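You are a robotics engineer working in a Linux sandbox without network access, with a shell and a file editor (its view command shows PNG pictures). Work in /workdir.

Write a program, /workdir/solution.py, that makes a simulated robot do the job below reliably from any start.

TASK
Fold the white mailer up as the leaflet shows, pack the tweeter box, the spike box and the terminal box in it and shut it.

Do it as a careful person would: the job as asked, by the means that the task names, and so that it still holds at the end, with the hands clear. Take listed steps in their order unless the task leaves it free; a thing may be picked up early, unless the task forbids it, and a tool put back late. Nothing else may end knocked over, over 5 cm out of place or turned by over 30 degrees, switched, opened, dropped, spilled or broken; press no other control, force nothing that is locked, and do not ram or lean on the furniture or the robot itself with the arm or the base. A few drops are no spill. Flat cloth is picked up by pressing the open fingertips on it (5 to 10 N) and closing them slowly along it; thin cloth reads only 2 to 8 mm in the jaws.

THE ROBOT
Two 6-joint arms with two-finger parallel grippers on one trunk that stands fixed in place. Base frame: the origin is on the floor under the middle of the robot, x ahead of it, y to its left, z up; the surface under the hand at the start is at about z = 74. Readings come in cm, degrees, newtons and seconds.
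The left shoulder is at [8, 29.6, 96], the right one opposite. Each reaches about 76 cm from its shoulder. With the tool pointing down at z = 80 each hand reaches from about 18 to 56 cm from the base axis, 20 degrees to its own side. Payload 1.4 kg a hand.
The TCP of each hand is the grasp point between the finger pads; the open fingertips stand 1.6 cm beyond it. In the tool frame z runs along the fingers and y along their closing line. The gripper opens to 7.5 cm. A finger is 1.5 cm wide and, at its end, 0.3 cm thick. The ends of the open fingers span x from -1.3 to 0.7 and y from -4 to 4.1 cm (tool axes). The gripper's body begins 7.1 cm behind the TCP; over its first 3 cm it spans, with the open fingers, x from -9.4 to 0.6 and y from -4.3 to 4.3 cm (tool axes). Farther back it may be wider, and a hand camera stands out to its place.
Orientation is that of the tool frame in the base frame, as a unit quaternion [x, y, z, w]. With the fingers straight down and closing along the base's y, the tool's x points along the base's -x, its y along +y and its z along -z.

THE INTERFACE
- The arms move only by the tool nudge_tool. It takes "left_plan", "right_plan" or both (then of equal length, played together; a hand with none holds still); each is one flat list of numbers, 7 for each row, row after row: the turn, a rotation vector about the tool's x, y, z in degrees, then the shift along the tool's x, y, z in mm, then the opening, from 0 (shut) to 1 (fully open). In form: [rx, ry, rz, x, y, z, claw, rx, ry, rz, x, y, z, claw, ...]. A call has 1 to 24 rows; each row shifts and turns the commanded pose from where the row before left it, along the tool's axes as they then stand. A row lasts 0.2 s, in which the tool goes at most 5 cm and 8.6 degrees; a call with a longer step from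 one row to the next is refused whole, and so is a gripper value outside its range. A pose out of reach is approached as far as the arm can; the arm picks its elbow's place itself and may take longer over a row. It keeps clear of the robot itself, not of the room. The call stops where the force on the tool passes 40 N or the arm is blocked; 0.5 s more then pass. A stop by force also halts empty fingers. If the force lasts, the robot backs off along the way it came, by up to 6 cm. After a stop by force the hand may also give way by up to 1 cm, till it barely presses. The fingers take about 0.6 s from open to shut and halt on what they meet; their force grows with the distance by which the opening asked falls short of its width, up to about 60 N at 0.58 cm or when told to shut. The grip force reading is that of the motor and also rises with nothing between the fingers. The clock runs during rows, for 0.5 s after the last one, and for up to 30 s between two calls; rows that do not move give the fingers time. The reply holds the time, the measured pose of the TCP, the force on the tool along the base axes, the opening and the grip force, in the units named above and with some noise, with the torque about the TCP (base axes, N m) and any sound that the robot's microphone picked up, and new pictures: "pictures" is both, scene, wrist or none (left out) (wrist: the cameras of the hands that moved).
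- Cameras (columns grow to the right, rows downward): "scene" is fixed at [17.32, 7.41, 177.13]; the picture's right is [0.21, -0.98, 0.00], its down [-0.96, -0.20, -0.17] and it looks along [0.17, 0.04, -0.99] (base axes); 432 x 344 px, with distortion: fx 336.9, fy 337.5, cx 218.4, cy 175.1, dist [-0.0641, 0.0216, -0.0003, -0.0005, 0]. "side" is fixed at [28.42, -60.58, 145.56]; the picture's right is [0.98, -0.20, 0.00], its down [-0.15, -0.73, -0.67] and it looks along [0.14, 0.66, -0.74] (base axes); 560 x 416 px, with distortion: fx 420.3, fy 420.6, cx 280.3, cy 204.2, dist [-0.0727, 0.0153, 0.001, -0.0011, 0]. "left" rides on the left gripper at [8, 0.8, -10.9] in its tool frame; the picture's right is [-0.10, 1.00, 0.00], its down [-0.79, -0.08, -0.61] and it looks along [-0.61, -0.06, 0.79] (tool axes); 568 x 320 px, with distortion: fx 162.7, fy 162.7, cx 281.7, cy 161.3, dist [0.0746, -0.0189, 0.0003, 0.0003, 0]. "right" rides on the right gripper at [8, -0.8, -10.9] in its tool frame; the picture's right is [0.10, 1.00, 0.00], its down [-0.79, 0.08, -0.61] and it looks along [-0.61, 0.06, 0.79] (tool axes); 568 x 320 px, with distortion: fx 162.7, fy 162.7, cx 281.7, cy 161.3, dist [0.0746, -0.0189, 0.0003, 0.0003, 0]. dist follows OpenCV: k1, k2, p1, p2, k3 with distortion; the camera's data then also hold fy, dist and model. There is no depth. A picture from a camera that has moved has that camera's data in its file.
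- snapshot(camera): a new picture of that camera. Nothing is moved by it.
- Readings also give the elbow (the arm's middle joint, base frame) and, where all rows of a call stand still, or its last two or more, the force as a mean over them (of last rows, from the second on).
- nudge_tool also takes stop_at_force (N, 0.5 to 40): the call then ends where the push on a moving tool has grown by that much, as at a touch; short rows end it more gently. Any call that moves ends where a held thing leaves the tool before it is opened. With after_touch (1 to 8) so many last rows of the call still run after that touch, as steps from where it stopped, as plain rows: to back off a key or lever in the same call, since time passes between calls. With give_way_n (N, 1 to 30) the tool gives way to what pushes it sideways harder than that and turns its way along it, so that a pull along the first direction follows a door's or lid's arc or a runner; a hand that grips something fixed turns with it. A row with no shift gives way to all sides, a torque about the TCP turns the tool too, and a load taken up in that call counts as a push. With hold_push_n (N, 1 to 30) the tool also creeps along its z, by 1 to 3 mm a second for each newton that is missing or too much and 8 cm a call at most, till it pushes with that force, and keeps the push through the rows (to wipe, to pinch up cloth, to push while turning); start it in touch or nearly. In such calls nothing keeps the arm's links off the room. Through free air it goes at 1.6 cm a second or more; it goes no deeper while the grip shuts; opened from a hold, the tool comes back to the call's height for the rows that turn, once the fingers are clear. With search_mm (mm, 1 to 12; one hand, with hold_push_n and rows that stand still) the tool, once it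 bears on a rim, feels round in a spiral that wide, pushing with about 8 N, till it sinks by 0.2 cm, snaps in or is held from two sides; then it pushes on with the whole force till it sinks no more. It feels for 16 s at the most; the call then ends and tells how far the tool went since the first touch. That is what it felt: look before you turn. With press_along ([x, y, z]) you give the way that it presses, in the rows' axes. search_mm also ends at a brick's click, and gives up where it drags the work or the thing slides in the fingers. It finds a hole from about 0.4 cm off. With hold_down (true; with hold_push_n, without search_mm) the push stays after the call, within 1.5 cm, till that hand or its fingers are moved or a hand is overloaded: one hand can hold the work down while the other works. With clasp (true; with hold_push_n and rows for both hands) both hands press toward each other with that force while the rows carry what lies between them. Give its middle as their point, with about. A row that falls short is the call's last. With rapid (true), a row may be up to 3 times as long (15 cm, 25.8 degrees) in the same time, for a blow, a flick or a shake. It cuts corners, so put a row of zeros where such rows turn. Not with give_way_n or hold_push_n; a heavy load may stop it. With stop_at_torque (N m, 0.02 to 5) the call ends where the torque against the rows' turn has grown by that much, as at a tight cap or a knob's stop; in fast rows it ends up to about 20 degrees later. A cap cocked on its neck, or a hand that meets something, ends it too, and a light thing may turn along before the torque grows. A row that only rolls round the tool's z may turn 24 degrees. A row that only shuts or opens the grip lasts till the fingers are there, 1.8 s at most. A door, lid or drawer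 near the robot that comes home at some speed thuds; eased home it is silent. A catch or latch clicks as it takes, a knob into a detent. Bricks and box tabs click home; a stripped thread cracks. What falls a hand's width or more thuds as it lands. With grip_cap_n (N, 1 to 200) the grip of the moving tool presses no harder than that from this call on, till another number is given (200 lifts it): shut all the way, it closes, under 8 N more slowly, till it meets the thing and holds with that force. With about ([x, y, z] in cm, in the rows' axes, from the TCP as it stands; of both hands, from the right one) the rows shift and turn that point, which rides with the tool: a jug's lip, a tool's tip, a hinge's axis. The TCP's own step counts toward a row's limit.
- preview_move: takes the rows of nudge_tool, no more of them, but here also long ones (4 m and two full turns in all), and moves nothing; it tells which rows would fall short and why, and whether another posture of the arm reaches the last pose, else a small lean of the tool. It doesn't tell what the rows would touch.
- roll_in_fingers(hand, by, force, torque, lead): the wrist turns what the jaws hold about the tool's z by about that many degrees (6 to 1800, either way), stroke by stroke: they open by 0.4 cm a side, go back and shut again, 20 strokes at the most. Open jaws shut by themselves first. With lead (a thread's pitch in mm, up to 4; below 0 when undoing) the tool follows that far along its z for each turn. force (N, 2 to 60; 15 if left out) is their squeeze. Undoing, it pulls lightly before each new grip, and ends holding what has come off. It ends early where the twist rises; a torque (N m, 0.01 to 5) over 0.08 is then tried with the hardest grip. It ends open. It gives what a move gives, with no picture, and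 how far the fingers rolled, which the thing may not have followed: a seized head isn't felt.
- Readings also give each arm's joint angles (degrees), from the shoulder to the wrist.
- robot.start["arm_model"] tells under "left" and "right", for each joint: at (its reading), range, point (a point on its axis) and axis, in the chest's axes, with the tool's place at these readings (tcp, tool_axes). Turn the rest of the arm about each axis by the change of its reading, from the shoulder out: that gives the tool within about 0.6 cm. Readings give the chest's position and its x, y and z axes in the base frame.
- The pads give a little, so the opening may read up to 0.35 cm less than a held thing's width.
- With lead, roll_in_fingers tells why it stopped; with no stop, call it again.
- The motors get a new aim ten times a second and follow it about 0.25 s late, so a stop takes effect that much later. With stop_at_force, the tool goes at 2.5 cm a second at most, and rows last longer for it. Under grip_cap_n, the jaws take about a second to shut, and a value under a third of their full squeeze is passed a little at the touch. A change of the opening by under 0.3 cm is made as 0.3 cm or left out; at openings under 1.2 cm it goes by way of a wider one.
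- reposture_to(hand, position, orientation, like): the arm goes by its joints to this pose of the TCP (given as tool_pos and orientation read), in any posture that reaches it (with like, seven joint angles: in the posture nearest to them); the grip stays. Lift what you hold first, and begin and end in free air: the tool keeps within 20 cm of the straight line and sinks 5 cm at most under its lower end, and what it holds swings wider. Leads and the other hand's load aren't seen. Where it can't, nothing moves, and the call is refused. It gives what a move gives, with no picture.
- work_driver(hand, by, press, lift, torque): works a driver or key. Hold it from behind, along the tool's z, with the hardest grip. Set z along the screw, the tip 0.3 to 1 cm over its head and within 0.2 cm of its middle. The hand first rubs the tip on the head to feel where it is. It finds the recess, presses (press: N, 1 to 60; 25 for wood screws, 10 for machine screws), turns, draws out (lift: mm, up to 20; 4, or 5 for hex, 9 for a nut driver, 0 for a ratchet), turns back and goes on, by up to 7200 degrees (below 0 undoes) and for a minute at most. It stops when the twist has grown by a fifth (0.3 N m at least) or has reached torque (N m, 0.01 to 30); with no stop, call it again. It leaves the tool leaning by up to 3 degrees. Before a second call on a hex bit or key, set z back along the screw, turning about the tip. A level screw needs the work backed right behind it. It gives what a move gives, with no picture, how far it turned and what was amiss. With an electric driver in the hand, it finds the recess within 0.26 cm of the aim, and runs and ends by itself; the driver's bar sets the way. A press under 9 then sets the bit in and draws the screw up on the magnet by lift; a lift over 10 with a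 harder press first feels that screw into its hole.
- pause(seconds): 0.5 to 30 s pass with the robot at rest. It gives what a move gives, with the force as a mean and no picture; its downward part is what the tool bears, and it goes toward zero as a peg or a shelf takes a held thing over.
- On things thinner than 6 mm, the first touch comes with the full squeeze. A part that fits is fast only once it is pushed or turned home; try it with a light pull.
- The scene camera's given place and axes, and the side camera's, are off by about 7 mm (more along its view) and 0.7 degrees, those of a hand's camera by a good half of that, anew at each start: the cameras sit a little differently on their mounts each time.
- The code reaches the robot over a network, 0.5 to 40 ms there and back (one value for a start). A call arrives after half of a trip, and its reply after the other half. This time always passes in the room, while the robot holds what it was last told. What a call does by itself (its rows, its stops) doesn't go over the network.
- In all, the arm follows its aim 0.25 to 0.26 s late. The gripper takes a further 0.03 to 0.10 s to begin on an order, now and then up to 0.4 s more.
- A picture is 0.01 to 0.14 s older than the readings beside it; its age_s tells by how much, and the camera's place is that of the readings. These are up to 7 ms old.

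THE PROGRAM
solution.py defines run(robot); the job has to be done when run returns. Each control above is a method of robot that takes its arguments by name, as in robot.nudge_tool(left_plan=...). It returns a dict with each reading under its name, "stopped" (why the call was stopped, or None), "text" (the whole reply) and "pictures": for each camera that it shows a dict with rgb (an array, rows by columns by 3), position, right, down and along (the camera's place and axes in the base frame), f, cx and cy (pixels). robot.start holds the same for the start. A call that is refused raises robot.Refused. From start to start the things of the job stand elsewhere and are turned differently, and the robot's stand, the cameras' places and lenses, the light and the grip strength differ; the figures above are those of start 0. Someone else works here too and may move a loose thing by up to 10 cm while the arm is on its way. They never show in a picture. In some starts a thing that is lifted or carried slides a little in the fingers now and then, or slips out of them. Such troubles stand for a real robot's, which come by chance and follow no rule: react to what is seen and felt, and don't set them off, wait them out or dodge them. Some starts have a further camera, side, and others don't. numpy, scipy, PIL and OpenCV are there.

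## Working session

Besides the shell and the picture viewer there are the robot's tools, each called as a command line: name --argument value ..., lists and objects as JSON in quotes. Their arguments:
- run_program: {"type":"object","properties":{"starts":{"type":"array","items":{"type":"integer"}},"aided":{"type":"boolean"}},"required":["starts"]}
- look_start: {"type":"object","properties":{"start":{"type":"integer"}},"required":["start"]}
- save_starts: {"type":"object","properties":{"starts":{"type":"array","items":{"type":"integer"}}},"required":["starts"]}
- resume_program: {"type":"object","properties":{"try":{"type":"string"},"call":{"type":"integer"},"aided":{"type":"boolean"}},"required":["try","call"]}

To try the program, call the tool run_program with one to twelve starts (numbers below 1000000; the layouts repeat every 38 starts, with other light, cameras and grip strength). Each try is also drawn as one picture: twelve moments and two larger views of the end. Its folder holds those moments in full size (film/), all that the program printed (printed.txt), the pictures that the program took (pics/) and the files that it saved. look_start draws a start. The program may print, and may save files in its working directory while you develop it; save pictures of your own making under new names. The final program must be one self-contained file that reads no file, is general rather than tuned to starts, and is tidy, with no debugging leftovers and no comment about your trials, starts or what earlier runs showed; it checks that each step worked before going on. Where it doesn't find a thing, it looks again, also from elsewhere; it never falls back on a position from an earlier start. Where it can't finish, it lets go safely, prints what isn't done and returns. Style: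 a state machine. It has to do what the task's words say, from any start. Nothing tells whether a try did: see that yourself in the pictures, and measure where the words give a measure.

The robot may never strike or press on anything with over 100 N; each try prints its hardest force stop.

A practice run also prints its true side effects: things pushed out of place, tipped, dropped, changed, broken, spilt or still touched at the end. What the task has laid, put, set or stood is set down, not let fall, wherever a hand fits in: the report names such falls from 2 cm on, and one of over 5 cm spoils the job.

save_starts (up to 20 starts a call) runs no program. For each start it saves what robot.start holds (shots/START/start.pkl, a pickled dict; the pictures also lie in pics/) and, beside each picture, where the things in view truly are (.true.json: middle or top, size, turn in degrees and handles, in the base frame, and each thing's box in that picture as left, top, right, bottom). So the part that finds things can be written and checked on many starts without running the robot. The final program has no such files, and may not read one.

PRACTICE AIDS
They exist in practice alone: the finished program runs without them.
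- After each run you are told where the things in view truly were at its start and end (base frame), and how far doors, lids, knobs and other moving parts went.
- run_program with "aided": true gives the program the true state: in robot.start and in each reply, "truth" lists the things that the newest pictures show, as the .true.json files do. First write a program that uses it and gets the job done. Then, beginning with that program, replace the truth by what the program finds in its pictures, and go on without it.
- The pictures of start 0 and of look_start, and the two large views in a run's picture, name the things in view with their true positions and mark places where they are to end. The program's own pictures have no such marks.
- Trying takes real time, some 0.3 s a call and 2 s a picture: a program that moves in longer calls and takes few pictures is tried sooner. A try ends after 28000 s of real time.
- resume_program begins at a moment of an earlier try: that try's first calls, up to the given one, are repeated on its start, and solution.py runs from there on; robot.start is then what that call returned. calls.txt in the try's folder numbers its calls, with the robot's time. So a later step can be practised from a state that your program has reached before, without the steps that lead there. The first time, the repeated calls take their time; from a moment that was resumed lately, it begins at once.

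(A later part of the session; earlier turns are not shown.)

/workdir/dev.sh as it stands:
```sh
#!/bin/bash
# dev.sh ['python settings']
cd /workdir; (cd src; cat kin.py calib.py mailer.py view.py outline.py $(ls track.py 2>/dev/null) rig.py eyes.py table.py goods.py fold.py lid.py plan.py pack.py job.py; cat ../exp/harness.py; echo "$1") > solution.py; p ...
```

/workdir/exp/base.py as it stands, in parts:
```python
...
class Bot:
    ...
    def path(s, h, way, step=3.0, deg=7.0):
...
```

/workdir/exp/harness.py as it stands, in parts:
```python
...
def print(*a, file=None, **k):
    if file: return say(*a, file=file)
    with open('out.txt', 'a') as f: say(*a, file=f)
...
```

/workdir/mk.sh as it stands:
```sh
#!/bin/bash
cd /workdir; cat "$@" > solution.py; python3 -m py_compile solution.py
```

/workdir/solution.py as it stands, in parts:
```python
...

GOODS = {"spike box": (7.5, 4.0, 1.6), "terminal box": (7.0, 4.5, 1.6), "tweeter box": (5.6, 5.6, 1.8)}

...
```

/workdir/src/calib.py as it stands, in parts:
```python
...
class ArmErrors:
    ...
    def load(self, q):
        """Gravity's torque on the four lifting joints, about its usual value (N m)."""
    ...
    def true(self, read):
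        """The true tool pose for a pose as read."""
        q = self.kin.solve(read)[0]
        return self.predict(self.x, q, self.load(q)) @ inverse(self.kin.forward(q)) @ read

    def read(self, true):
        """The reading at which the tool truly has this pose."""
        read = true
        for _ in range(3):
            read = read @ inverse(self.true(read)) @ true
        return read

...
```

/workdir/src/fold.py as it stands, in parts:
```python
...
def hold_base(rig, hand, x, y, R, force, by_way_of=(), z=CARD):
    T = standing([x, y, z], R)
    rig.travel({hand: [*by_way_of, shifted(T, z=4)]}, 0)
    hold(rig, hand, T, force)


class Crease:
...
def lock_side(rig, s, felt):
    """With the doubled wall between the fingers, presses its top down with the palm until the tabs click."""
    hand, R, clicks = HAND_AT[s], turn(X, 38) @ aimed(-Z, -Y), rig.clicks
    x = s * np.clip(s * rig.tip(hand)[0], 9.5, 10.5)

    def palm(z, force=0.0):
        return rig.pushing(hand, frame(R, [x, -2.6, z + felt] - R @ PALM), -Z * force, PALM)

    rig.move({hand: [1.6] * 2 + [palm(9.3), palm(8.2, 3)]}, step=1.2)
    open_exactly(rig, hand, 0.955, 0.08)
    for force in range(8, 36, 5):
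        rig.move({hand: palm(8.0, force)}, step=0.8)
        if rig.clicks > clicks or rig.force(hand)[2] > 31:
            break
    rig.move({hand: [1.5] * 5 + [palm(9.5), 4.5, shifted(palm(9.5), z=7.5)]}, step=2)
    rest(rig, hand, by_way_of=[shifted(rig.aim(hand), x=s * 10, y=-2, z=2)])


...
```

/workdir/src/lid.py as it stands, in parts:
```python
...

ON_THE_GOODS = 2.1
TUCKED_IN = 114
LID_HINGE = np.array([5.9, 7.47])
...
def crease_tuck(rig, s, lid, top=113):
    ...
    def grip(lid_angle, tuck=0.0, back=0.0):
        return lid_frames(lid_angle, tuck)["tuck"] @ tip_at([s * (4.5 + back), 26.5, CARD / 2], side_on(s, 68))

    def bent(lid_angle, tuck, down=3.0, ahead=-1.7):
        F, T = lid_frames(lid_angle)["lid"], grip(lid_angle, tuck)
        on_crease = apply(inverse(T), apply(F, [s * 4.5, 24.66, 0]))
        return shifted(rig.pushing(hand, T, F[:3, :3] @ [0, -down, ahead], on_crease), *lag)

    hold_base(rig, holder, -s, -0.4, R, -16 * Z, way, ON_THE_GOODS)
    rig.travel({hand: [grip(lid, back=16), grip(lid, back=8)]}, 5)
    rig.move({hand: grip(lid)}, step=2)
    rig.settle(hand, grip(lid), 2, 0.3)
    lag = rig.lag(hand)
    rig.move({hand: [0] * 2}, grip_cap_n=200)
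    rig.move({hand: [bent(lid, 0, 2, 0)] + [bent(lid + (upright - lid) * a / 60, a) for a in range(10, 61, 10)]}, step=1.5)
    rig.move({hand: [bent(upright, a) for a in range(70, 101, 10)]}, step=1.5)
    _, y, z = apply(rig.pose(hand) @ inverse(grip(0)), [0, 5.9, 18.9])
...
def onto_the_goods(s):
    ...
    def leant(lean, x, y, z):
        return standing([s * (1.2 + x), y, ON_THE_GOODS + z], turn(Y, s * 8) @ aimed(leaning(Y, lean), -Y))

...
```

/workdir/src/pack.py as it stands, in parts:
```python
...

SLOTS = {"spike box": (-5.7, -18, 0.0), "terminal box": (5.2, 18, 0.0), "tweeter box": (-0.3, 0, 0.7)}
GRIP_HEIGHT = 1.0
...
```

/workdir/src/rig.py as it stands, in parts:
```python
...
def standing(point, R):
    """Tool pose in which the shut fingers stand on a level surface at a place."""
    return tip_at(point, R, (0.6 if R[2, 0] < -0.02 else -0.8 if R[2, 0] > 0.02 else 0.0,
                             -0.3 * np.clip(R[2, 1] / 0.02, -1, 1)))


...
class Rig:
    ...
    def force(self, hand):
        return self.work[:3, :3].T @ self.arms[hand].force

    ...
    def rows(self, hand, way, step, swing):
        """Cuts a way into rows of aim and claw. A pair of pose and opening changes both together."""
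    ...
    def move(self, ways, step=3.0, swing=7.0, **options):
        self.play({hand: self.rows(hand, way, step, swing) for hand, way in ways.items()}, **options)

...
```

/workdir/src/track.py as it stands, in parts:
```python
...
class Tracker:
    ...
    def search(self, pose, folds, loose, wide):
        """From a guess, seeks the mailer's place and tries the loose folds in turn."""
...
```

```bash
cd /workdir; ls runs/151_start200/ runs/151_start200/film; tail -3 runs/151_start200/calls.txt | cut -c1-200; cat > tmp/mont.py <<'E'
import sys,glob,cv2,numpy as np,json
run=sys.argv[1]; tiles=[]
for d in sorted(glob.glob(f'/workdir/runs/{run}_start*')):
    fs=sorted(glob.glob(d+'/pics/*_scene.png'))
    row=[]
    def crop(f):
        j=json.load(open(f[:-4]+'.json')); p=np.array([40,0,78])-j['position']
        u=int(j['cx']+j['f']*(p@j['right'])/(p@j['along'])); v=int(j['cy']+j['f']*(p@j['down'])/(p@j['along']))
        im=cv2.copyMakeBorder(cv2.imread(f),60,60,60,60,cv2.BORDER_CONSTANT)
        return im[v+60-52:v+60+52,u+60-52:u+60+52]
    def colourful(im):
        h=cv2.cvtColor(im[22:82,22:82],cv2.COLOR_BGR2HSV); return ((h[...,1]>110)&(h[...,2]>30)).sum()
    cs=[crop(f) for f in fs[-14:]]
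    best=max(cs[:-1],key=colourful)
    t=np.hstack([cv2.resize(c,None,fx=2.4,fy=2.4,interpolation=cv2.INTER_CUBIC) for c in (best,cs[-1])])
    cv2.putText(t,d.split('start')[-1],(4,18),0,0.6,(0,255,255),2); tiles.append(t)
while len(tiles)%3: tiles.append(tiles[0]*0)
cv2.imwrite('/workdir/tmp/a.png',np.vstack([np.hstack(tiles[k:k+3]) for k in range(0,len(tiles),3)]))
E
python3 tmp/mont.py 151
cat > tmp/lk.py <<'E'
exec(open('/workdir/off.py').read())
import re
for d in sorted(glob.glob('/workdir/runs/145_start*')):
    out=open(d+'/out.txt').read(); log={int(l.split()[0]):l for l in open(d+'/log.txt') if l.split()[0].isdigit()}
    fs=sorted(glob.glob(d+'/look_*.pkl')); true={}
    for f in fs[-8:]: true.update({k:v for k,v in pickle.load(open(f,'rb'))['true'].items() if 'top' in k})
    for m in re.finditer(r'#(\d+) roll_side (\w+)[^#]*?>>(\d+)[^\n]*click',out):
        n=int(m[3]); rows=[]
        for c in range(n-4,n+1):
            t=re.search(r'tip \[([^\]]*)\].*F \[([^\]]*)\] g ([\d.]+)',log.get(c,''))
            if t: rows.append('z%s F%s g%s'%(t[1].split()[2],t[2].split()[2],t[3]))
        print(d[-3:],m[2],true.get(m[2]+' top'),' | '.join(rows))
E
python3 tmp/lk.py
```

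```text
runs/151_start200/:
calls.txt
film
film.png
pics
printed.txt
solution.py

runs/151_start200/film:
00_0s.png
01_47s.png
02_99s.png
03_149s.png
04_217s.png
05_329s.png
06_480s.png
07_548s.png
08_625s.png
09_712s.png
10_824s.png
11_883s.png
585 882.9 s snapshot
586 882.9 s snapshot
587 883.0 s snapshot
100 right 86.5 z1.7 F10. g1.4 | z1.7 F9. g0.9 | z1.5 F16. g0.9 | z1.4 F19. g0.9 | z1.3 F27. g0.9
100 left 86.8 z1.8 F10. g1.6 | z1.8 F10. g0.9 | z1.7 F18. g0.9 | z1.5 F22. g0.9 | z1.5 F26. g0.9
101 right 79.2 z2.6 F2. g0.8 | z1.7 F11. g1.4 | z1.7 F9. g0.9 | z1.5 F16. g0.9 | z1.4 F22. g0.9
101 left 79.7 z1.8 F9. g1.6 | z1.8 F10. g1.1 | z1.7 F9. g0.9 | z1.6 F15. g0.9 | z1.5 F22. g0.9
102 right 85.8 z1.8 F10. g1.6 | z1.7 F10. g0.9 | z1.6 F16. g0.9 | z1.5 F21. g0.9 | z1.3 F25. g0.9
102 left 83.2 z2.6 F3. g0.8 | z1.8 F11. g1.6 | z1.8 F12. g0.9 | z1.6 F17. g0.9 | z1.5 F24. g0.9
103 right 83.0 z1.8 F9. g1.6 | z1.8 F11. g0.9 | z1.7 F17. g0.9 | z1.6 F22. g0.9 | z1.3 F27. g0.9
103 left 81.6 z1.7 F10. g1.6 | z1.7 F6. g1.3 | z1.7 F8. g0.9 | z1.6 F15. g0.9 | z1.4 F20. g0.9
104 right 85.8 z1.7 F11. g1.6 | z1.7 F12. g0.9 | z1.6 F18. g0.9 | z1.5 F23. g0.9 | z1.3 F27. g0.9
104 left 81.1 z1.7 F11. g1.4 | z1.7 F9. g0.9 | z1.5 F16. g0.9 | z1.4 F22. g0.9 | z1.2 F25. g0.9
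t94 right 79.0 z1.8 F10. g1.6 | z1.7 F9. g1.0 | z1.8 F8. g1.0 | z1.8 F8. g1.0 | z1.6 F14. g1.0
t94 left 78.7 z1.8 F10. g1.7 | z1.9 F2. g1.0 | z1.8 F26. g0.0 | z1.5 F16. g1.0 | z1.3 F21. g1.0
t95 right 78.8 z2.5 F2. g0.8 | z1.7 F9. g1.6 | z1.7 F9. g0.9 | z1.6 F15. g0.9 | z1.3 F20. g0.9
t95 left 85.2 z1.7 F12. g1.6 | z1.7 F10. g0.9 | z1.5 F16. g0.9 | z1.4 F21. g0.9 | z1.3 F26. g0.9
t96 right 81.5 z2.7 F3. g0.8 | z1.8 F11. g1.6 | z1.7 F10. g1.0 | z1.6 F17. g0.9 | z1.4 F22. g0.9
t96 left 81.2 z2.5 F4. g0.8 | z1.8 F9. g1.4 | z1.7 F9. g1.0 | z1.5 F16. g1.0 | z1.5 F21. g1.0
t98 right 87.1 z1.8 F0. g1.0 | z-0.1 F12. g0.9 | z1.6 F17. g0.9 | z1.4 F21. g0.9 | z1.2 F27. g0.9
t98 left 77.3 z2.6 F3. g0.8 | z1.8 F10. g1.6 | z1.9 F0. g1.0 | z1.8 F27. g0.0 | z1.5 F19. g1.0
t99 right 79.4 z1.8 F7. g2.6 | z1.7 F10. g0.8 | z1.9 F0. g1.0 | z1.7 F13. g1.0 | z1.4 F18. g1.0
t99 left 79.0 z1.7 F12. g1.3 | z1.9 F0. g1.0 | z1.9 F2. g1.0 | z1.6 F28. g0.0 | z1.4 F22. g1.0
```

View /workdir/tmp/a.png

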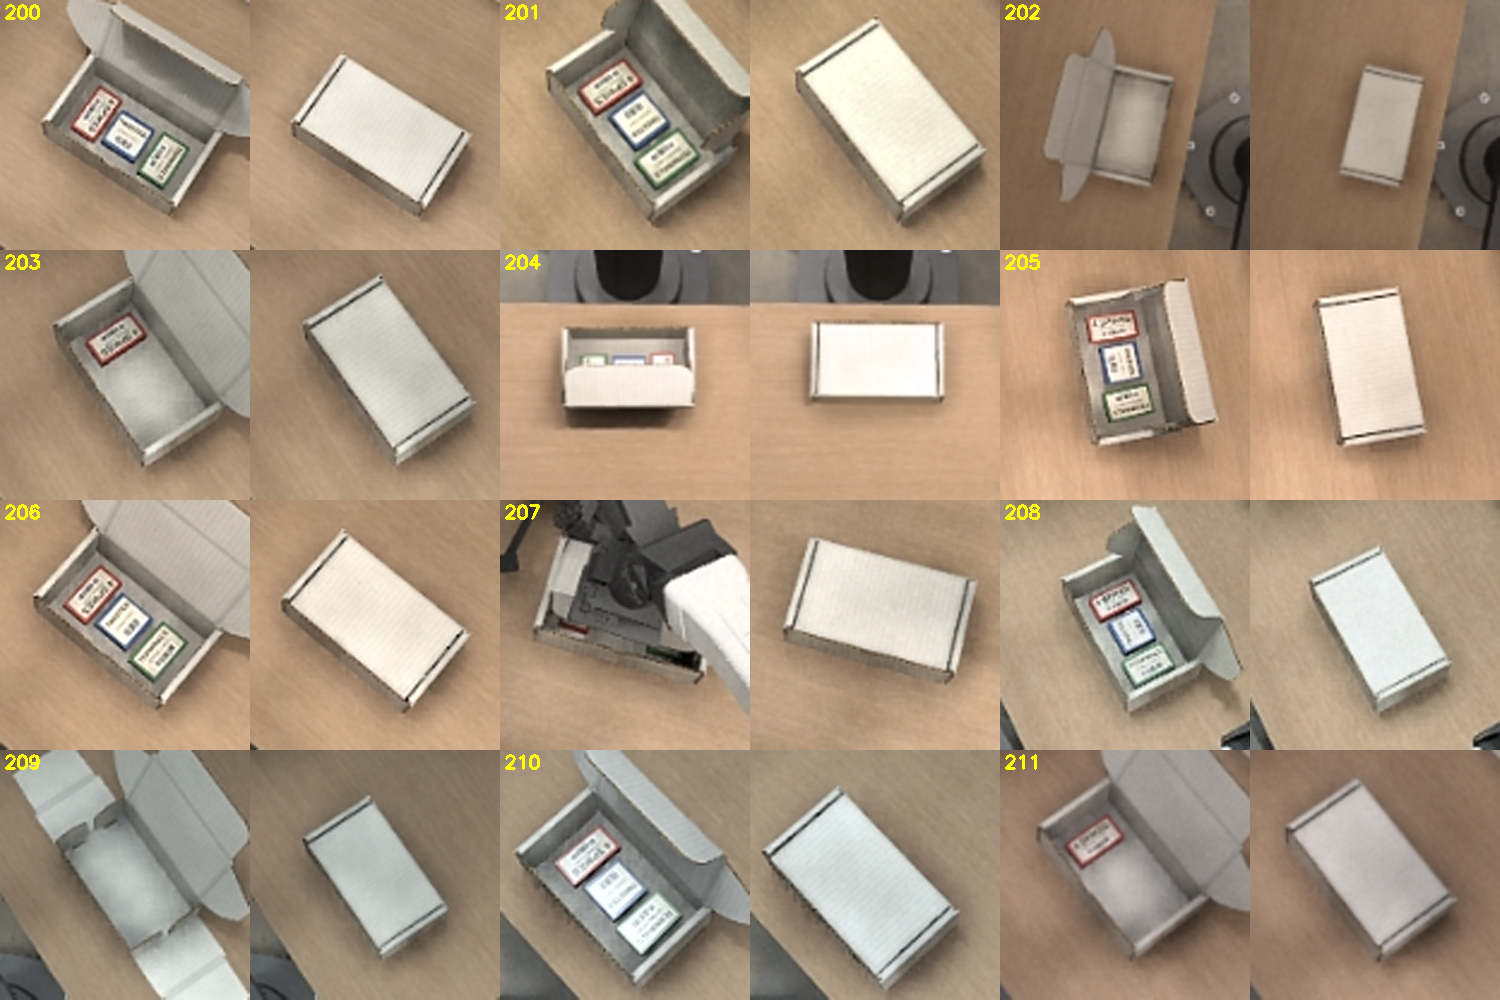

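```bash
cd /workdir; cp -r src tmp/src_v1; python3 - <<'E'
def edit(p,a,b):
    s=open('src/'+p+'.py').read(); assert a in s,(p,a); open('src/'+p+'.py','w').write(s.replace(a,b))
edit('goods','GOODS = {"spike box": (7.5, 4.0, 1.6), "terminal box": (7.0, 4.5, 1.6), "tweeter box": (5.6, 5.6, 1.8)}','GOODS = {"tweeter box": (5.6, 5.6, 1.8), "spike box": (7.5, 4.0, 1.6), "terminal box": (7.0, 4.5, 1.6)}')
edit('pack','SLOTS = {"spike box": (-5.7, -18, 0.0), "terminal box": (5.2, 18, 0.0), "tweeter box": (-0.3, 0, 0.7)}',
 '# Where each box goes in the tray: its x, the hand\'s tilt away from the wall, and how far above the base it is let go.\nSLOTS = {"tweeter box": (-4.95, -18, 0.0), "spike box": (5.5, 18, 0.0), "terminal box": (MIDDLE_BOX, 0, 0.8)}')
edit('lid','ON_THE_GOODS = 2.1\n','MIDDLE_BOX, ON_THE_GOODS = 0.55, 1.9\n')
edit('lid','hold_base(rig, holder, -s, -0.4, R,','hold_base(rig, holder, MIDDLE_BOX - 0.8 * s, -0.4, R,')
edit('lid','return standing([s * (1.2 + x), y, ON_THE_GOODS + z]','return standing([MIDDLE_BOX + s * (0.9 + x), y, ON_THE_GOODS + z]')
edit('fold','''    for force in range(8, 36, 5):
        rig.move({hand: palm(8.0, force)}, step=0.8)
        if rig.clicks > clicks or rig.force(hand)[2] > 31:
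''','''    for force in (8, 13, 18, 22, 26, 30, 34):
        rig.move({hand: palm(8.0, force)}, step=0.8)
        if rig.clicks > clicks and force > 25 or rig.force(hand)[2] > 31:
''')
edit('fold','presses its top down with the palm until the tabs click."""','presses its top down with the palm until the tabs click and it lies flat."""')
E
cat > tmp/mont.py <<'E'
import sys,glob,cv2,numpy as np,json,os
run=sys.argv[1]; only=sys.argv[2:]; tiles=[]
def crop(f,half,p=(40,0,78)):
    j=json.load(open(f[:-4]+'.json')); p=np.array(p)-j['position']
    u=int(j['cx']+j['f']*(p@j['right'])/(p@j['along'])); v=int(j['cy']+j['f']*(p@j['down'])/(p@j['along']))
    im=cv2.copyMakeBorder(cv2.imread(f),200,200,200,200,cv2.BORDER_CONSTANT)
    return cv2.resize(im[v+200-half:v+200+half,u+200-half:u+200+half],(200,200),interpolation=cv2.INTER_CUBIC)
for d in sorted(glob.glob(f'/workdir/runs/{run}_start*')):
    if only and d.split('start')[-1] not in only: continue
    fs=sorted(glob.glob(d+'/pics/*.png'),key=lambda f:int(os.path.basename(f).split('_')[0]))
    lefts=[k for k,f in enumerate(fs) if f.endswith('_left.png')]
    scene=lambda k:[f for f in fs[:k] if f.endswith('scene.png')][-1]
    t=np.hstack([crop(scene(lefts[-5]),48),crop(scene(lefts[-2]),48),crop(scene(lefts[-1]),48)])
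    cv2.putText(t,d.split('start')[-1],(4,18),0,0.6,(0,255,255),2); tiles.append(t)
while len(tiles)%3: tiles.append(tiles[0]*0)
cv2.imwrite('/workdir/tmp/a.png',np.vstack([np.hstack(tiles[k:k+3]) for k in range(0,len(tiles),3)]))
E
python3 tmp/mont.py 151 202 203 204 207 209 211; ./dev.sh "RESUME=('145_start96',384)"
```

```text
(no output)
```

View /workdir/tmp/a.png

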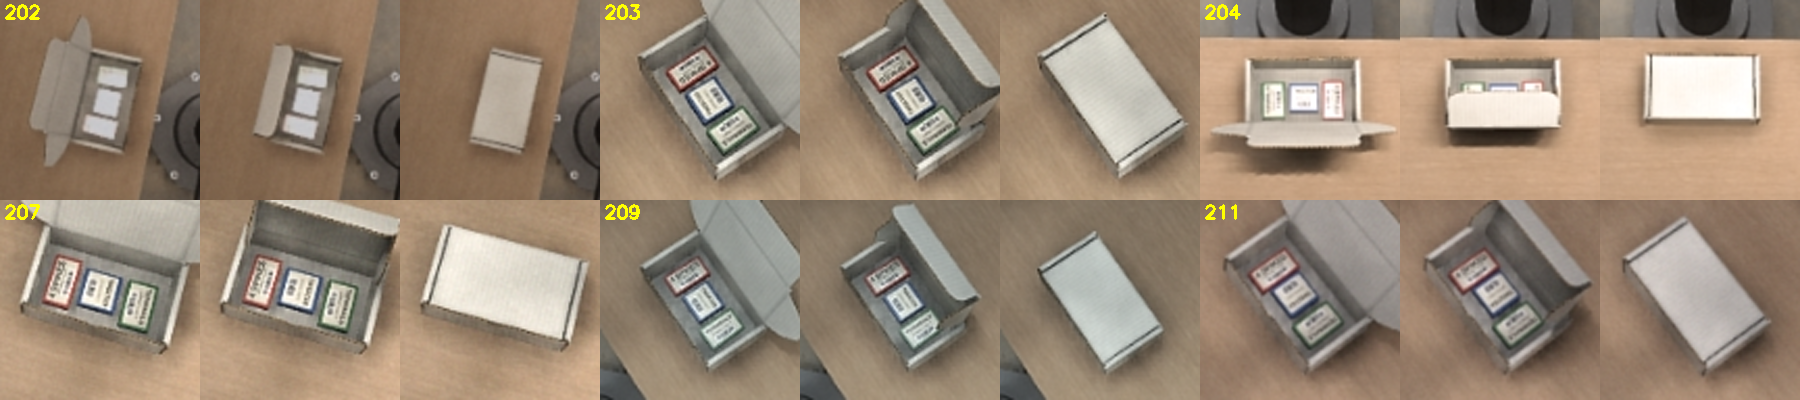

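```bash
cd /workdir && ls && head -c 600 solution.py && tail -30 solution.py && diff -r tmp/src_v1 src
```

```text
__pycache__
dev.sh
exp
mk.sh
mock.py
mock2.py
mont.py
mx.sh
o.sh
off.py
pics
pr.sh
runs
shots
solution.py
src
start0
tl.py
tmp
"""Folds a mailer from its flat blank, packs the three boxes in it and shuts it.

The program calibrates arms and cameras on the blank, then runs a state machine (Job): after every step it fits a model
of the folding card to new pictures and chooses the next step from the angles that it sees.
Lengths are in cm, angles in degrees, forces in N; poses are 4 x 4 matrices.
"""
import math
import re
from collections import Counter
from contextlib import contextmanager, suppress
from itertools import islice, takewhile

import cv2
import numpy as np
from scipy.optimize import least_squares
from scipy.        before = s.pose
        if not Job.follow_mailer(s, views, loose, wide): print('  NOT SEEN', wide); return False
        new = {n: a for n, a in s.folds.items() if abs(a - s.shown.get(n, 0)) > 3.5}; s.shown = {**s.shown, **new}
        o = ' '.join('%s=%.0f' % (TINY(n), a) for n, a in new.items())
        if gap(before, s.pose)[0] > .5 or gap(before, s.pose)[1] > 1.5: o += ' moved ' + (xyz(inverse(before) @ s.pose) if gap(before, s.pose)[1] < 10 else 'to ' + xyz(s.pose))
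        if M is not None:
            if gap(M, s.pose)[0] > .45 or gap(M, s.pose)[1] > 1.3: o += ' POSE ERR ' + xyz(inverse(M) @ s.pose)
            o += ''.join(' ERR %s %.0f/%.0f' % (TINY(n), s.folds[n], true[n]) for n in s.loose if n in true and abs(s.folds[n] - true[n]) > 9)
        if o: print('    ', o)
        return True
def run(robot):
    t0 = time.time()
    if RESUME:
        jobs = []
        for moment in RESUME if isinstance(RESUME, list) else [RESUME]:
            with open(glob.glob('/workdir/runs/%s/ck_%d.pkl' % moment)[0], 'rb') as f: u = Unpickler(f); u.robot = robot; jobs.append(u.load())
        job = min(jobs, key=lambda j: abs(j.rig.t - robot.start['time_s']) + np.abs(j.rig.arms['left'].reading[:3, 3] - robot.start['left_tool_pos']).sum())
        job.tries = Counter(); job.rig.G = job.G
        for A in job.rig.arms.values():
            if not hasattr(A, 'lead'): A.command, A.lead, A.lost = A.aim, np.zeros(6), True
        if not hasattr(job, 'expected'):
            job.folds = {n: job.folds[n] for n in FOLDS}; job.expected = {}; job.packed = set(job.packed); job.clicked = set(); job.troubles = job.rig.clicks = 0
            job.loose = {n for n in FOLDS if abs(job.folds[n]) > 3 and not (n.split()[0] in job.locked and 'wing' not in n)}
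        PREPARE(job)
    else: job = DevJob(robot)
    try: MAIN(job); print('DONE'); say('DONE')
    except GiveUp as e: print('GIVE UP', e); say('GIVE UP', e)
    print('t=%.0f real %.0f' % (job.rig.t, time.time() - t0))
HIDE_SIDE = False; WATCH = (); WATCH_CAMS = ('scene',); COUNT_PREVIEWS = True; RESUME = None; STOP_AT = (); LAST_CALL = 1200; PREPARE = lambda job: None; MAIN = lambda job: job.run()
RESUME=('145_start96',384)
diff -r tmp/src_v1/fold.py src/fold.py
265c265
<     """With the doubled wall between the fingers, presses its top down with the palm until the tabs click."""
---
>     """With the doubled wall between the fingers, presses its top down with the palm until the tabs click and it lies flat."""
274c274
<     for force in range(8, 36, 5):
---
>     for force in (8, 13, 18, 22, 26, 30, 34):
276c276
<         if rig.clicks > clicks or rig.force(hand)[2] > 31:
---
>         if rig.clicks > clicks and force > 25 or rig.force(hand)[2] > 31:
diff -r tmp/src_v1/goods.py src/goods.py
5c5
< GOODS = {"spike box": (7.5, 4.0, 1.6), "terminal box": (7.0, 4.5, 1.6), "tweeter box": (5.6, 5.6, 1.8)}
---
> GOODS = {"tweeter box": (5.6, 5.6, 1.8), "spike box": (7.5, 4.0, 1.6), "terminal box": (7.0, 4.5, 1.6)}
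diff -r tmp/src_v1/lid.py src/lid.py
5c5
< ON_THE_GOODS = 2.1
---
> MIDDLE_BOX, ON_THE_GOODS = 0.55, 1.9
33c33
<     hold_base(rig, holder, -s, -0.4, R, -16 * Z, way, ON_THE_GOODS)
---
>     hold_base(rig, holder, MIDDLE_BOX - 0.8 * s, -0.4, R, -16 * Z, way, ON_THE_GOODS)
54c54
<         return standing([s * (1.2 + x), y, ON_THE_GOODS + z], turn(Y, s * 8) @ aimed(leaning(Y, lean), -Y))
---
>         return standing([MIDDLE_BOX + s * (0.9 + x), y, ON_THE_GOODS + z], turn(Y, s * 8) @ aimed(leaning(Y, lean), -Y))
diff -r tmp/src_v1/pack.py src/pack.py
5c5,6
< SLOTS = {"spike box": (-5.7, -18, 0.0), "terminal box": (5.2, 18, 0.0), "tweeter box": (-0.3, 0, 0.7)}
---
> # Where each box goes in the tray: its x, the hand's tilt away from the wall, and how far above the base it is let go.
> SLOTS = {"tweeter box": (-4.95, -18, 0.0), "spike box": (5.5, 18, 0.0), "terminal box": (MIDDLE_BOX, 0, 0.8)}
```

resume_program --try "145_start96" --call 384 --aided true

```text
start 96: the program ran to its end; ended at 1029 s after 260 calls; force stops 0; side effects: none; picture: runs/152_start96/film.png
truly, at the start (base frame, cm): white mailer middle [42.9, 3.5, 74.1], turned -96.0 degrees; tweeter box middle [39.1, 43.6, 74.9], turned -133.0 degrees; white mailer inside top [43.3, 3.5, 74.3], turned -96.0 degrees; spike box middle [55.1, -19.1, 74.8], turned -92.0 degrees; terminal box middle [65.3, -34.3, 74.8], turned 180.0 degrees; white mailer left front ear middle [34.9, 17.1, 74.1], turned to -0.0 degrees (shut 90.0, open 0.0); red lead middle [41.4, -57.9, 74.3]; white mailer left outer wall middle [44.4, 17.4, 74.1], turned to -0.0 degrees (shut 90.0, open 0.0); white mailer left wall top middle [44.8, 21.4, 74.1], turned to 0.0 degrees (shut 90.0, open 0.0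); white mailer left inner wall middle [45.3, 25.3, 74.1], turned to 0.0 degrees (shut 90.0, open 0.0); white mailer front wall middle [33.5, 4.5, 74.1], turned to -0.0 degrees (shut 90.0, open 0.0); white mailer left back ear middle [53.6, 15.1, 74.1], turned to 0.0 degrees (shut 90.0, open 0.0); red plug middle [53.9, -55.5, 74.7], turned -90.0 degrees; red plug middle [53.9, -60.3, 74.7], turned -90.0 degrees; white mailer back wall middle [52.4, 2.5, 74.1], turned to -0.0 degrees (shut 90.0, open 0.0); white mailer right front ear middle [32.2, -8.1, 74.1], turned to -0.0 degrees (shut 90.0, open 0.0)
truly, at the end (base frame, cm): white mailer right wall top middle [39.2, -10.0, 81.5], turned to 79.9 degrees (shut 90.0, open 0.0); white mailer left wall top middle [39.1, 10.0, 81.5], turned to 79.5 degrees (shut 90.0, open 0.0); white mailer right outer wall middle [39.2, -10.3, 77.8], turned to 89.7 degrees (shut 90.0, open 0.0); white mailer left outer wall middle [39.1, 10.4, 77.8], turned to 89.7 degrees (shut 90.0, open 0.0); white mailer right inner wall middle [39.2, -9.6, 78.0], turned to 99.5 degrees (shut 90.0, open 0.0); white mailer right lid wing middle [39.4, -9.1, 78.5], turned to 92.1 degrees (shut 90.0, open 0.0); white mailer left inner wall middle [39.1, 9.7, 78.0], turned to 99.8 degrees (shut 90.0, open 0.0); white mailer left lid wing middle [39.2, 9.1, 78.5], turned to 93.7 degrees (shut 90.0, open 0.0); white mailer lid middle [39.2, 0.0, 81.2], turned to 91.3 degrees (shut 90.0, open 0.0); white mailer front wall middle [33.2, 0.0, 77.8], turned to 89.3 degrees (shut 90.0, open 0.0); white mailer back wall middle [45.0, 0.1, 77.8], turned to 91.0 degrees (shut 90.0, open 0.0); red lead middle [41.4, -57.9, 74.3]; red plug middle [53.9,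 -55.5, 74.7], turned -90.0 degrees; red plug middle [53.9, -60.3, 74.7], turned -90.0 degrees
truly, parts that move: white mailer left front ear turns from 90 (shut) to 0 (open) degrees: -0 at the start, -0 to 89.5 on the way, 89.5 at the end; white mailer left outer wall turns from 90 (shut) to 0 (open) degrees: -0 at the start, -0 to 89.7 on the way, 89.7 at the end; white mailer left wall top turns from 90 (shut) to 0 (open) degrees: 0 at the start, 0 to 81.2 on the way, 79.5 at the end; white mailer left inner wall turns from 90 (shut) to 0 (open) degrees: 0 at the start, 0 to 99.8 on the way, 99.8 at the end; white mailer front wall turns from 90 (shut) to 0 (open) degrees: -0 at the start, -0 to 89.6 on the way, 89.3 at the end; white mailer left back ear turns from 90 (shut) to 0 (open) degrees: 0 at the start, 0 to 89.5 on the way, 89.5 at the end; white mailer back wall turns from 90 (shut) to 0 (open) degrees: -0 at the start, -0 to 91.1 on the way, 91 at the end; white mailer right front ear turns from 90 (shut) to 0 (open) degrees: -0 at the start, -0 to 89.5 on the way, 89.5 at the end
DONE
```

```bash
cd /workdir && cat runs/152_start96/out.txt | cut -c1-220 | head -90
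```

```text
#384 draw spike 
    sp now (37.3 -21.6 -11)
#399 pack tweeter 
  >>410 row 7 (left): the held thing left the tool
pack: stopped in row 7 (left hand): the held thing left the tool
    tw now (39.1 30.3 77)
#425 pack tweeter 
  >>436 row 1 (left): the held thing left the tool
pack: stopped in row 1 (left hand): the held thing left the tool
#451 pack tweeter 
    tw in (-5.1 0.5 -1) z1.2
#478 pack spike 
    sp in (5.7 -0.1 -89) z1.1
#505 pack terminal 
  >>516 row 4 (right): the held thing left the tool
pack: stopped in row 4 (right hand): the held thing left the tool
    te now (61.5 -30.5 -3)
#527 pack terminal 
    te in (0.7 0.5 -89) z1.1
#552 bend_tuck  
     tuck=55
#571 turn_wing left 
     lid=-13 Lwing=95
#586 turn_wing right 
     Rwing=96
#601 shut  
   G 42,111(43,110)/40,112 M(0.1 -0.0 -0)
   G 48,117(50,113)/47,117 M(0.1 -0.0 -0)
     lid=91 tuck=90
DONE
t=1029 real 462
```

```bash
cd /workdir && python3 tmp/mont.py 152 2>&1 | tail -3; cat src/pack.py | head -150
```

```text
# ---- Handling the boxes

# Where each box goes in the tray: its x, the hand's tilt away from the wall, and how far above the base it is let go.
SLOTS = {"tweeter box": (-4.95, -18, 0.0), "spike box": (5.5, 18, 0.0), "terminal box": (MIDDLE_BOX, 0, 0.8)}
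GRIP_HEIGHT = 1.0
PACKING_LEANS = (24, 19, 29, 15, 33)
OPEN_FINGERS = np.array([(x, s * y, z) for s in (-1, 1)
                         for x, y, z in ((0.7, 4.2, TIP), (-0.9, 4.2, TIP), (-2, 4.9, 0.4), (0.7, 4.9, 0.4))])


def like_turns(name):
    return (0, 90, 180, 270) if GOODS[name][0] == GOODS[name][1] else (0, 180)


def grips(name, leans, skews=(0,)):
    """Tool poses, in a box's own axes, that take it across its width: the likeliest first."""
    return [tip_at([0, 0, GOODS[name][2] - GRIP_HEIGHT], turn(Z, a + skew) @ aimed(leaning(X, lean), -X))
            for skew in skews for lean in leans for a in like_turns(name)]


def rim_of(name, pose):
    corners = footprint(name)
    return apply(pose, np.linspace(corners, np.roll(corners, -1, 0), 5).reshape(-1, 3))


class Bench:
    """What is on the table at one moment, and which moves it leaves free. All poses are in the base frame."""

    def __init__(self, rig, table, frames, boxes, caution=0):
        self.rig, self.table, self.frames, self.boxes, self.caution = rig, table, frames, boxes, caution
        outlines = [apply(F, outline) for F, outline in zip(frames, OUTLINES.values())]
        self.card = cells_under(outline for outline in outlines if outline[:, 2].min() < TABLE + 2)

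    def card_gap(self, centres, radii):
        gaps = [np.hypot(np.maximum(0, -depth_inside(outline, p)), p[:, 2] - CARD / 2) - radii
                for outline, p in zip(OUTLINES.values(), (apply(inverse(F), centres) for F in self.frames))]
        return np.min(gaps)

    def reaches(self, hand, T, margin, clearance=0.6):
        """Whether the arm reaches a pose clear of the robot, the table, what stands on it and the mailer."""
        arm = self.rig.arms[hand]
        read = arm.errors.read(T)
        if arm.margin(read) < margin or arm.body_clearance(read) < clearance:
            return False
        centres, radii = (a[2:arm.kin.HAND + 6] for a in arm.kin.spheres(T))
        beside = np.maximum(centres[:, 1] - self.table.right + 6.5, centres[:, 2] - TABLE - 8)
        room = np.min([value_at(self.table.room, centres) - 1, centres[:, 2] - TABLE, beside], 0) - radii
        return room.min() > 0.4 and self.card_gap(centres, radii) > 0.7

    def can_take(self, hand, name, T):
        """Whether the open hand can come down to a pose without touching another thing."""
        fingers = apply(T, OPEN_FINGERS)
        if any(depth_inside(apply(pose, footprint(other)), fingers).max() > -0.5 for other, pose in self.boxes.items() if other != name):
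            return False
        if not self.reaches(hand, T, 2 + self.caution, 0.8 + self.caution):
            return False
        if min(self.card_gap(fingers + Z * z, 0.0) for z in (0.6, 3, 6)) < 0.7:
            return False
        return self.rig.reachable(hand, [inverse(self.rig.work) @ P for P in (*way_down(self.rig, hand, T), shifted(T, z=-0.5))])

    def hands_for(self, pose):
        return HANDS if pose[1, 3] > 0 else HANDS[::-1]

    def packing_grip(self, name, pose):
        """A hand and a grip that hold the box as it must be held in the mailer, or None."""
        hand = self.hands_for(pose)[0]
        return next(((hand, G) for G in grips(name, PACKING_LEANS) if self.can_take(hand, name, pose @ G)), None)

    def spots(self, name, hand, busy):
        """Places where a box could lie, lengthwise to the arm and outside the busy cells: the best first."""
        out = (CELLS - self.rig.arms[hand].kin.points[0])[..., :2]
        reach, free = np.linalg.norm(out, axis=2), distance_from(busy)
        others = [np.linalg.norm(CELLS - pose[:3, 3], axis=2) - 6 for other, pose in self.boxes.items() if other != name]
        slack = np.min([free - 0.5, self.table.inside + 0.5, self.table.room - 4, reach - 21, 60 - reach, *others], 0)
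        worth = np.minimum(slack, 7) - 0.04 * np.linalg.norm(CELLS - self.boxes[name][:3, 3], axis=2) - 0.03 * np.abs(reach - 40)
        cells = sorted(np.argwhere(slack > 3.2), key=lambda cell: -worth[tuple(cell)])[:400:3]
        poses = (level(*CELLS[i, j, :2], math.degrees(math.atan2(*out[i, j, ::-1]))) for i, j in cells)
        return [pose for pose in poses if value_at(free, rim_of(name, pose)).min() > 1.4]

    def laid(self, name, pose):
        """A box's pose with the height of what it lies on."""
        return shifted(pose, z=TABLE + CARD * value_at(self.card, rim_of(name, pose)).any() - pose[2, 3])

    def takes(self, hand, name):
        """The grips by which a hand can lift a box at all."""
        every = grips(name, (24, 12, 34, 0, -15, 40, -30), (0, 12, -12, 24, -24))
        return list(islice((G for G in every if self.can_take(hand, name, self.boxes[name] @ G)), 6))

    def parking(self, name, busy):
        """A hand, its grip on a box and its pose to set that down outside the busy cells, or None."""
        for hand in self.hands_for(self.boxes[name]):
            takes = self.takes(hand, name)
            for spot in self.spots(name, hand, busy)[:40] if takes else ():
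                puts = ((G, self.laid(name, spot) @ frame(turn(Z, a)) @ G) for G in takes for a in like_turns(name))
                for G, put in puts if self.packing_grip(name, spot) else ():
                    if self.can_take(hand, name, put):
                        return hand, G, put
        return None

    def carrying(self, hand, start, goal):
        """The lowest way from above one pose to above another that keeps hand and box off the mailer."""
        for height in (3.5, 7, 11, 15):
            way = [shifted(start, z=height), shifted(goal, z=height)]
            if all(self.reaches(hand, T, -5) and self.card_gap(T[None, :3, 3] + 2 * Z, 4.5) > 0 for T in between(way)[1:-1]):
                return way + [shifted(goal, z=3)]
        return [shifted(start, z=7), mirrored(REST, hand), shifted(goal, z=7), shifted(goal, z=3)]

    def following(self, hand, points, trail=0 * Z):
        """Poses in which the shut fingers, leaning by a further `trail`, follow points on the table for as far as they can."""
        arm, best = self.rig.arms[hand], []

        def pose(point, roll):
            out = arm.outward(point)
            lean = np.interp((point - arm.kin.points[0]) @ out, [13, 19, 26, 42, 46, 50, 58, 66, 70], [-30, -8, -5, -6, -2, 8, 26, 44, 54])
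            return standing(point, aimed(unit(leaning(out, lean) + trail), turn(Z, roll * SIDES[hand]) @ -out))

        inside = value_at(self.table.inside, np.array(points))
        least = np.minimum.accumulate(inside)
        onto_the_edge = (least < 1.5) & (inside > np.maximum(least + 1, -1.5))
        points = points[:np.argmax(np.r_[onto_the_edge, True])]
        for roll in (45, 0, 90, -45, -90):
            way = list(takewhile(lambda T: self.reaches(hand, T, 4, 1.4 + 0.7 * self.caution), (pose(point, roll) for point in points)))
            best = max(best, way, key=len)
            if len(best) == len(points):
                break
        return best

    def drawing(self, name, busy):
        """A hand and a way along which its fingertip, behind a box or on it, can draw it to a free place in reach, or None."""
        start, top = self.boxes[name][:3, 3] * [1, 1, 0] + TABLE * Z, GOODS[name][2] * Z
        card, hand = distance_from(self.card), self.hands_for(self.boxes[name])[0]
        others = [pose[:3, 3] for other, pose in self.boxes.items() if other != name]

        def free(line):
            gaps = np.min([value_at(card, line) - 4.5] + [np.linalg.norm(line - other, axis=1) - 8.5 for other in others], 0)
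            return gaps.min() > min(0, gaps[0]) - 0.5

        def touches(line):
            back = unit(line[0] - line[-1])
            return [*((line + np.outer(np.linspace(behind, 2, 8), back), 0 * Z) for behind in (6, 4, 2)),
                    (line + top, 0.4 * back), (line + top, 0.8 * back)]

        spots = sorted((spot[:3, 3] for spot in self.spots(name, hand, busy)), key=lambda spot: np.linalg.norm(spot - start))
        lines = islice(filter(free, (np.linspace(start, spot, 8) for spot in spots)), 10)
        choices = [touch for alike in zip(*map(touches, lines)) for touch in alike]
        if start[0] < 24:
            choices.append((start + top + np.outer(np.linspace(0, 4.5, 5) + GOODS[name][1] / 2 - 0.5, X), -0.7 * X))
        return next(((hand, way) for way in (self.following(hand, *touch) for touch in choices) if len(way) > 4), None)
```

```bash
cd /workdir && ./mk.sh src/{kin,calib,mailer,view,outline,track,rig,eyes,table,goods,fold,lid,plan,pack,job}.py && wc solution.py && awk 'length>140' solution.py | head && python3 -c "import ast;ast.parse(open('solution.py').read())" && grep -n "open(\|pickle\|truth\|imwrite" solution.py; cp solution.py tmp/clean_v2.py; rm -rf tmp/src_v2; cp -r src tmp/src_v2
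```

```text
  2431  15119 118957 solution.py
```

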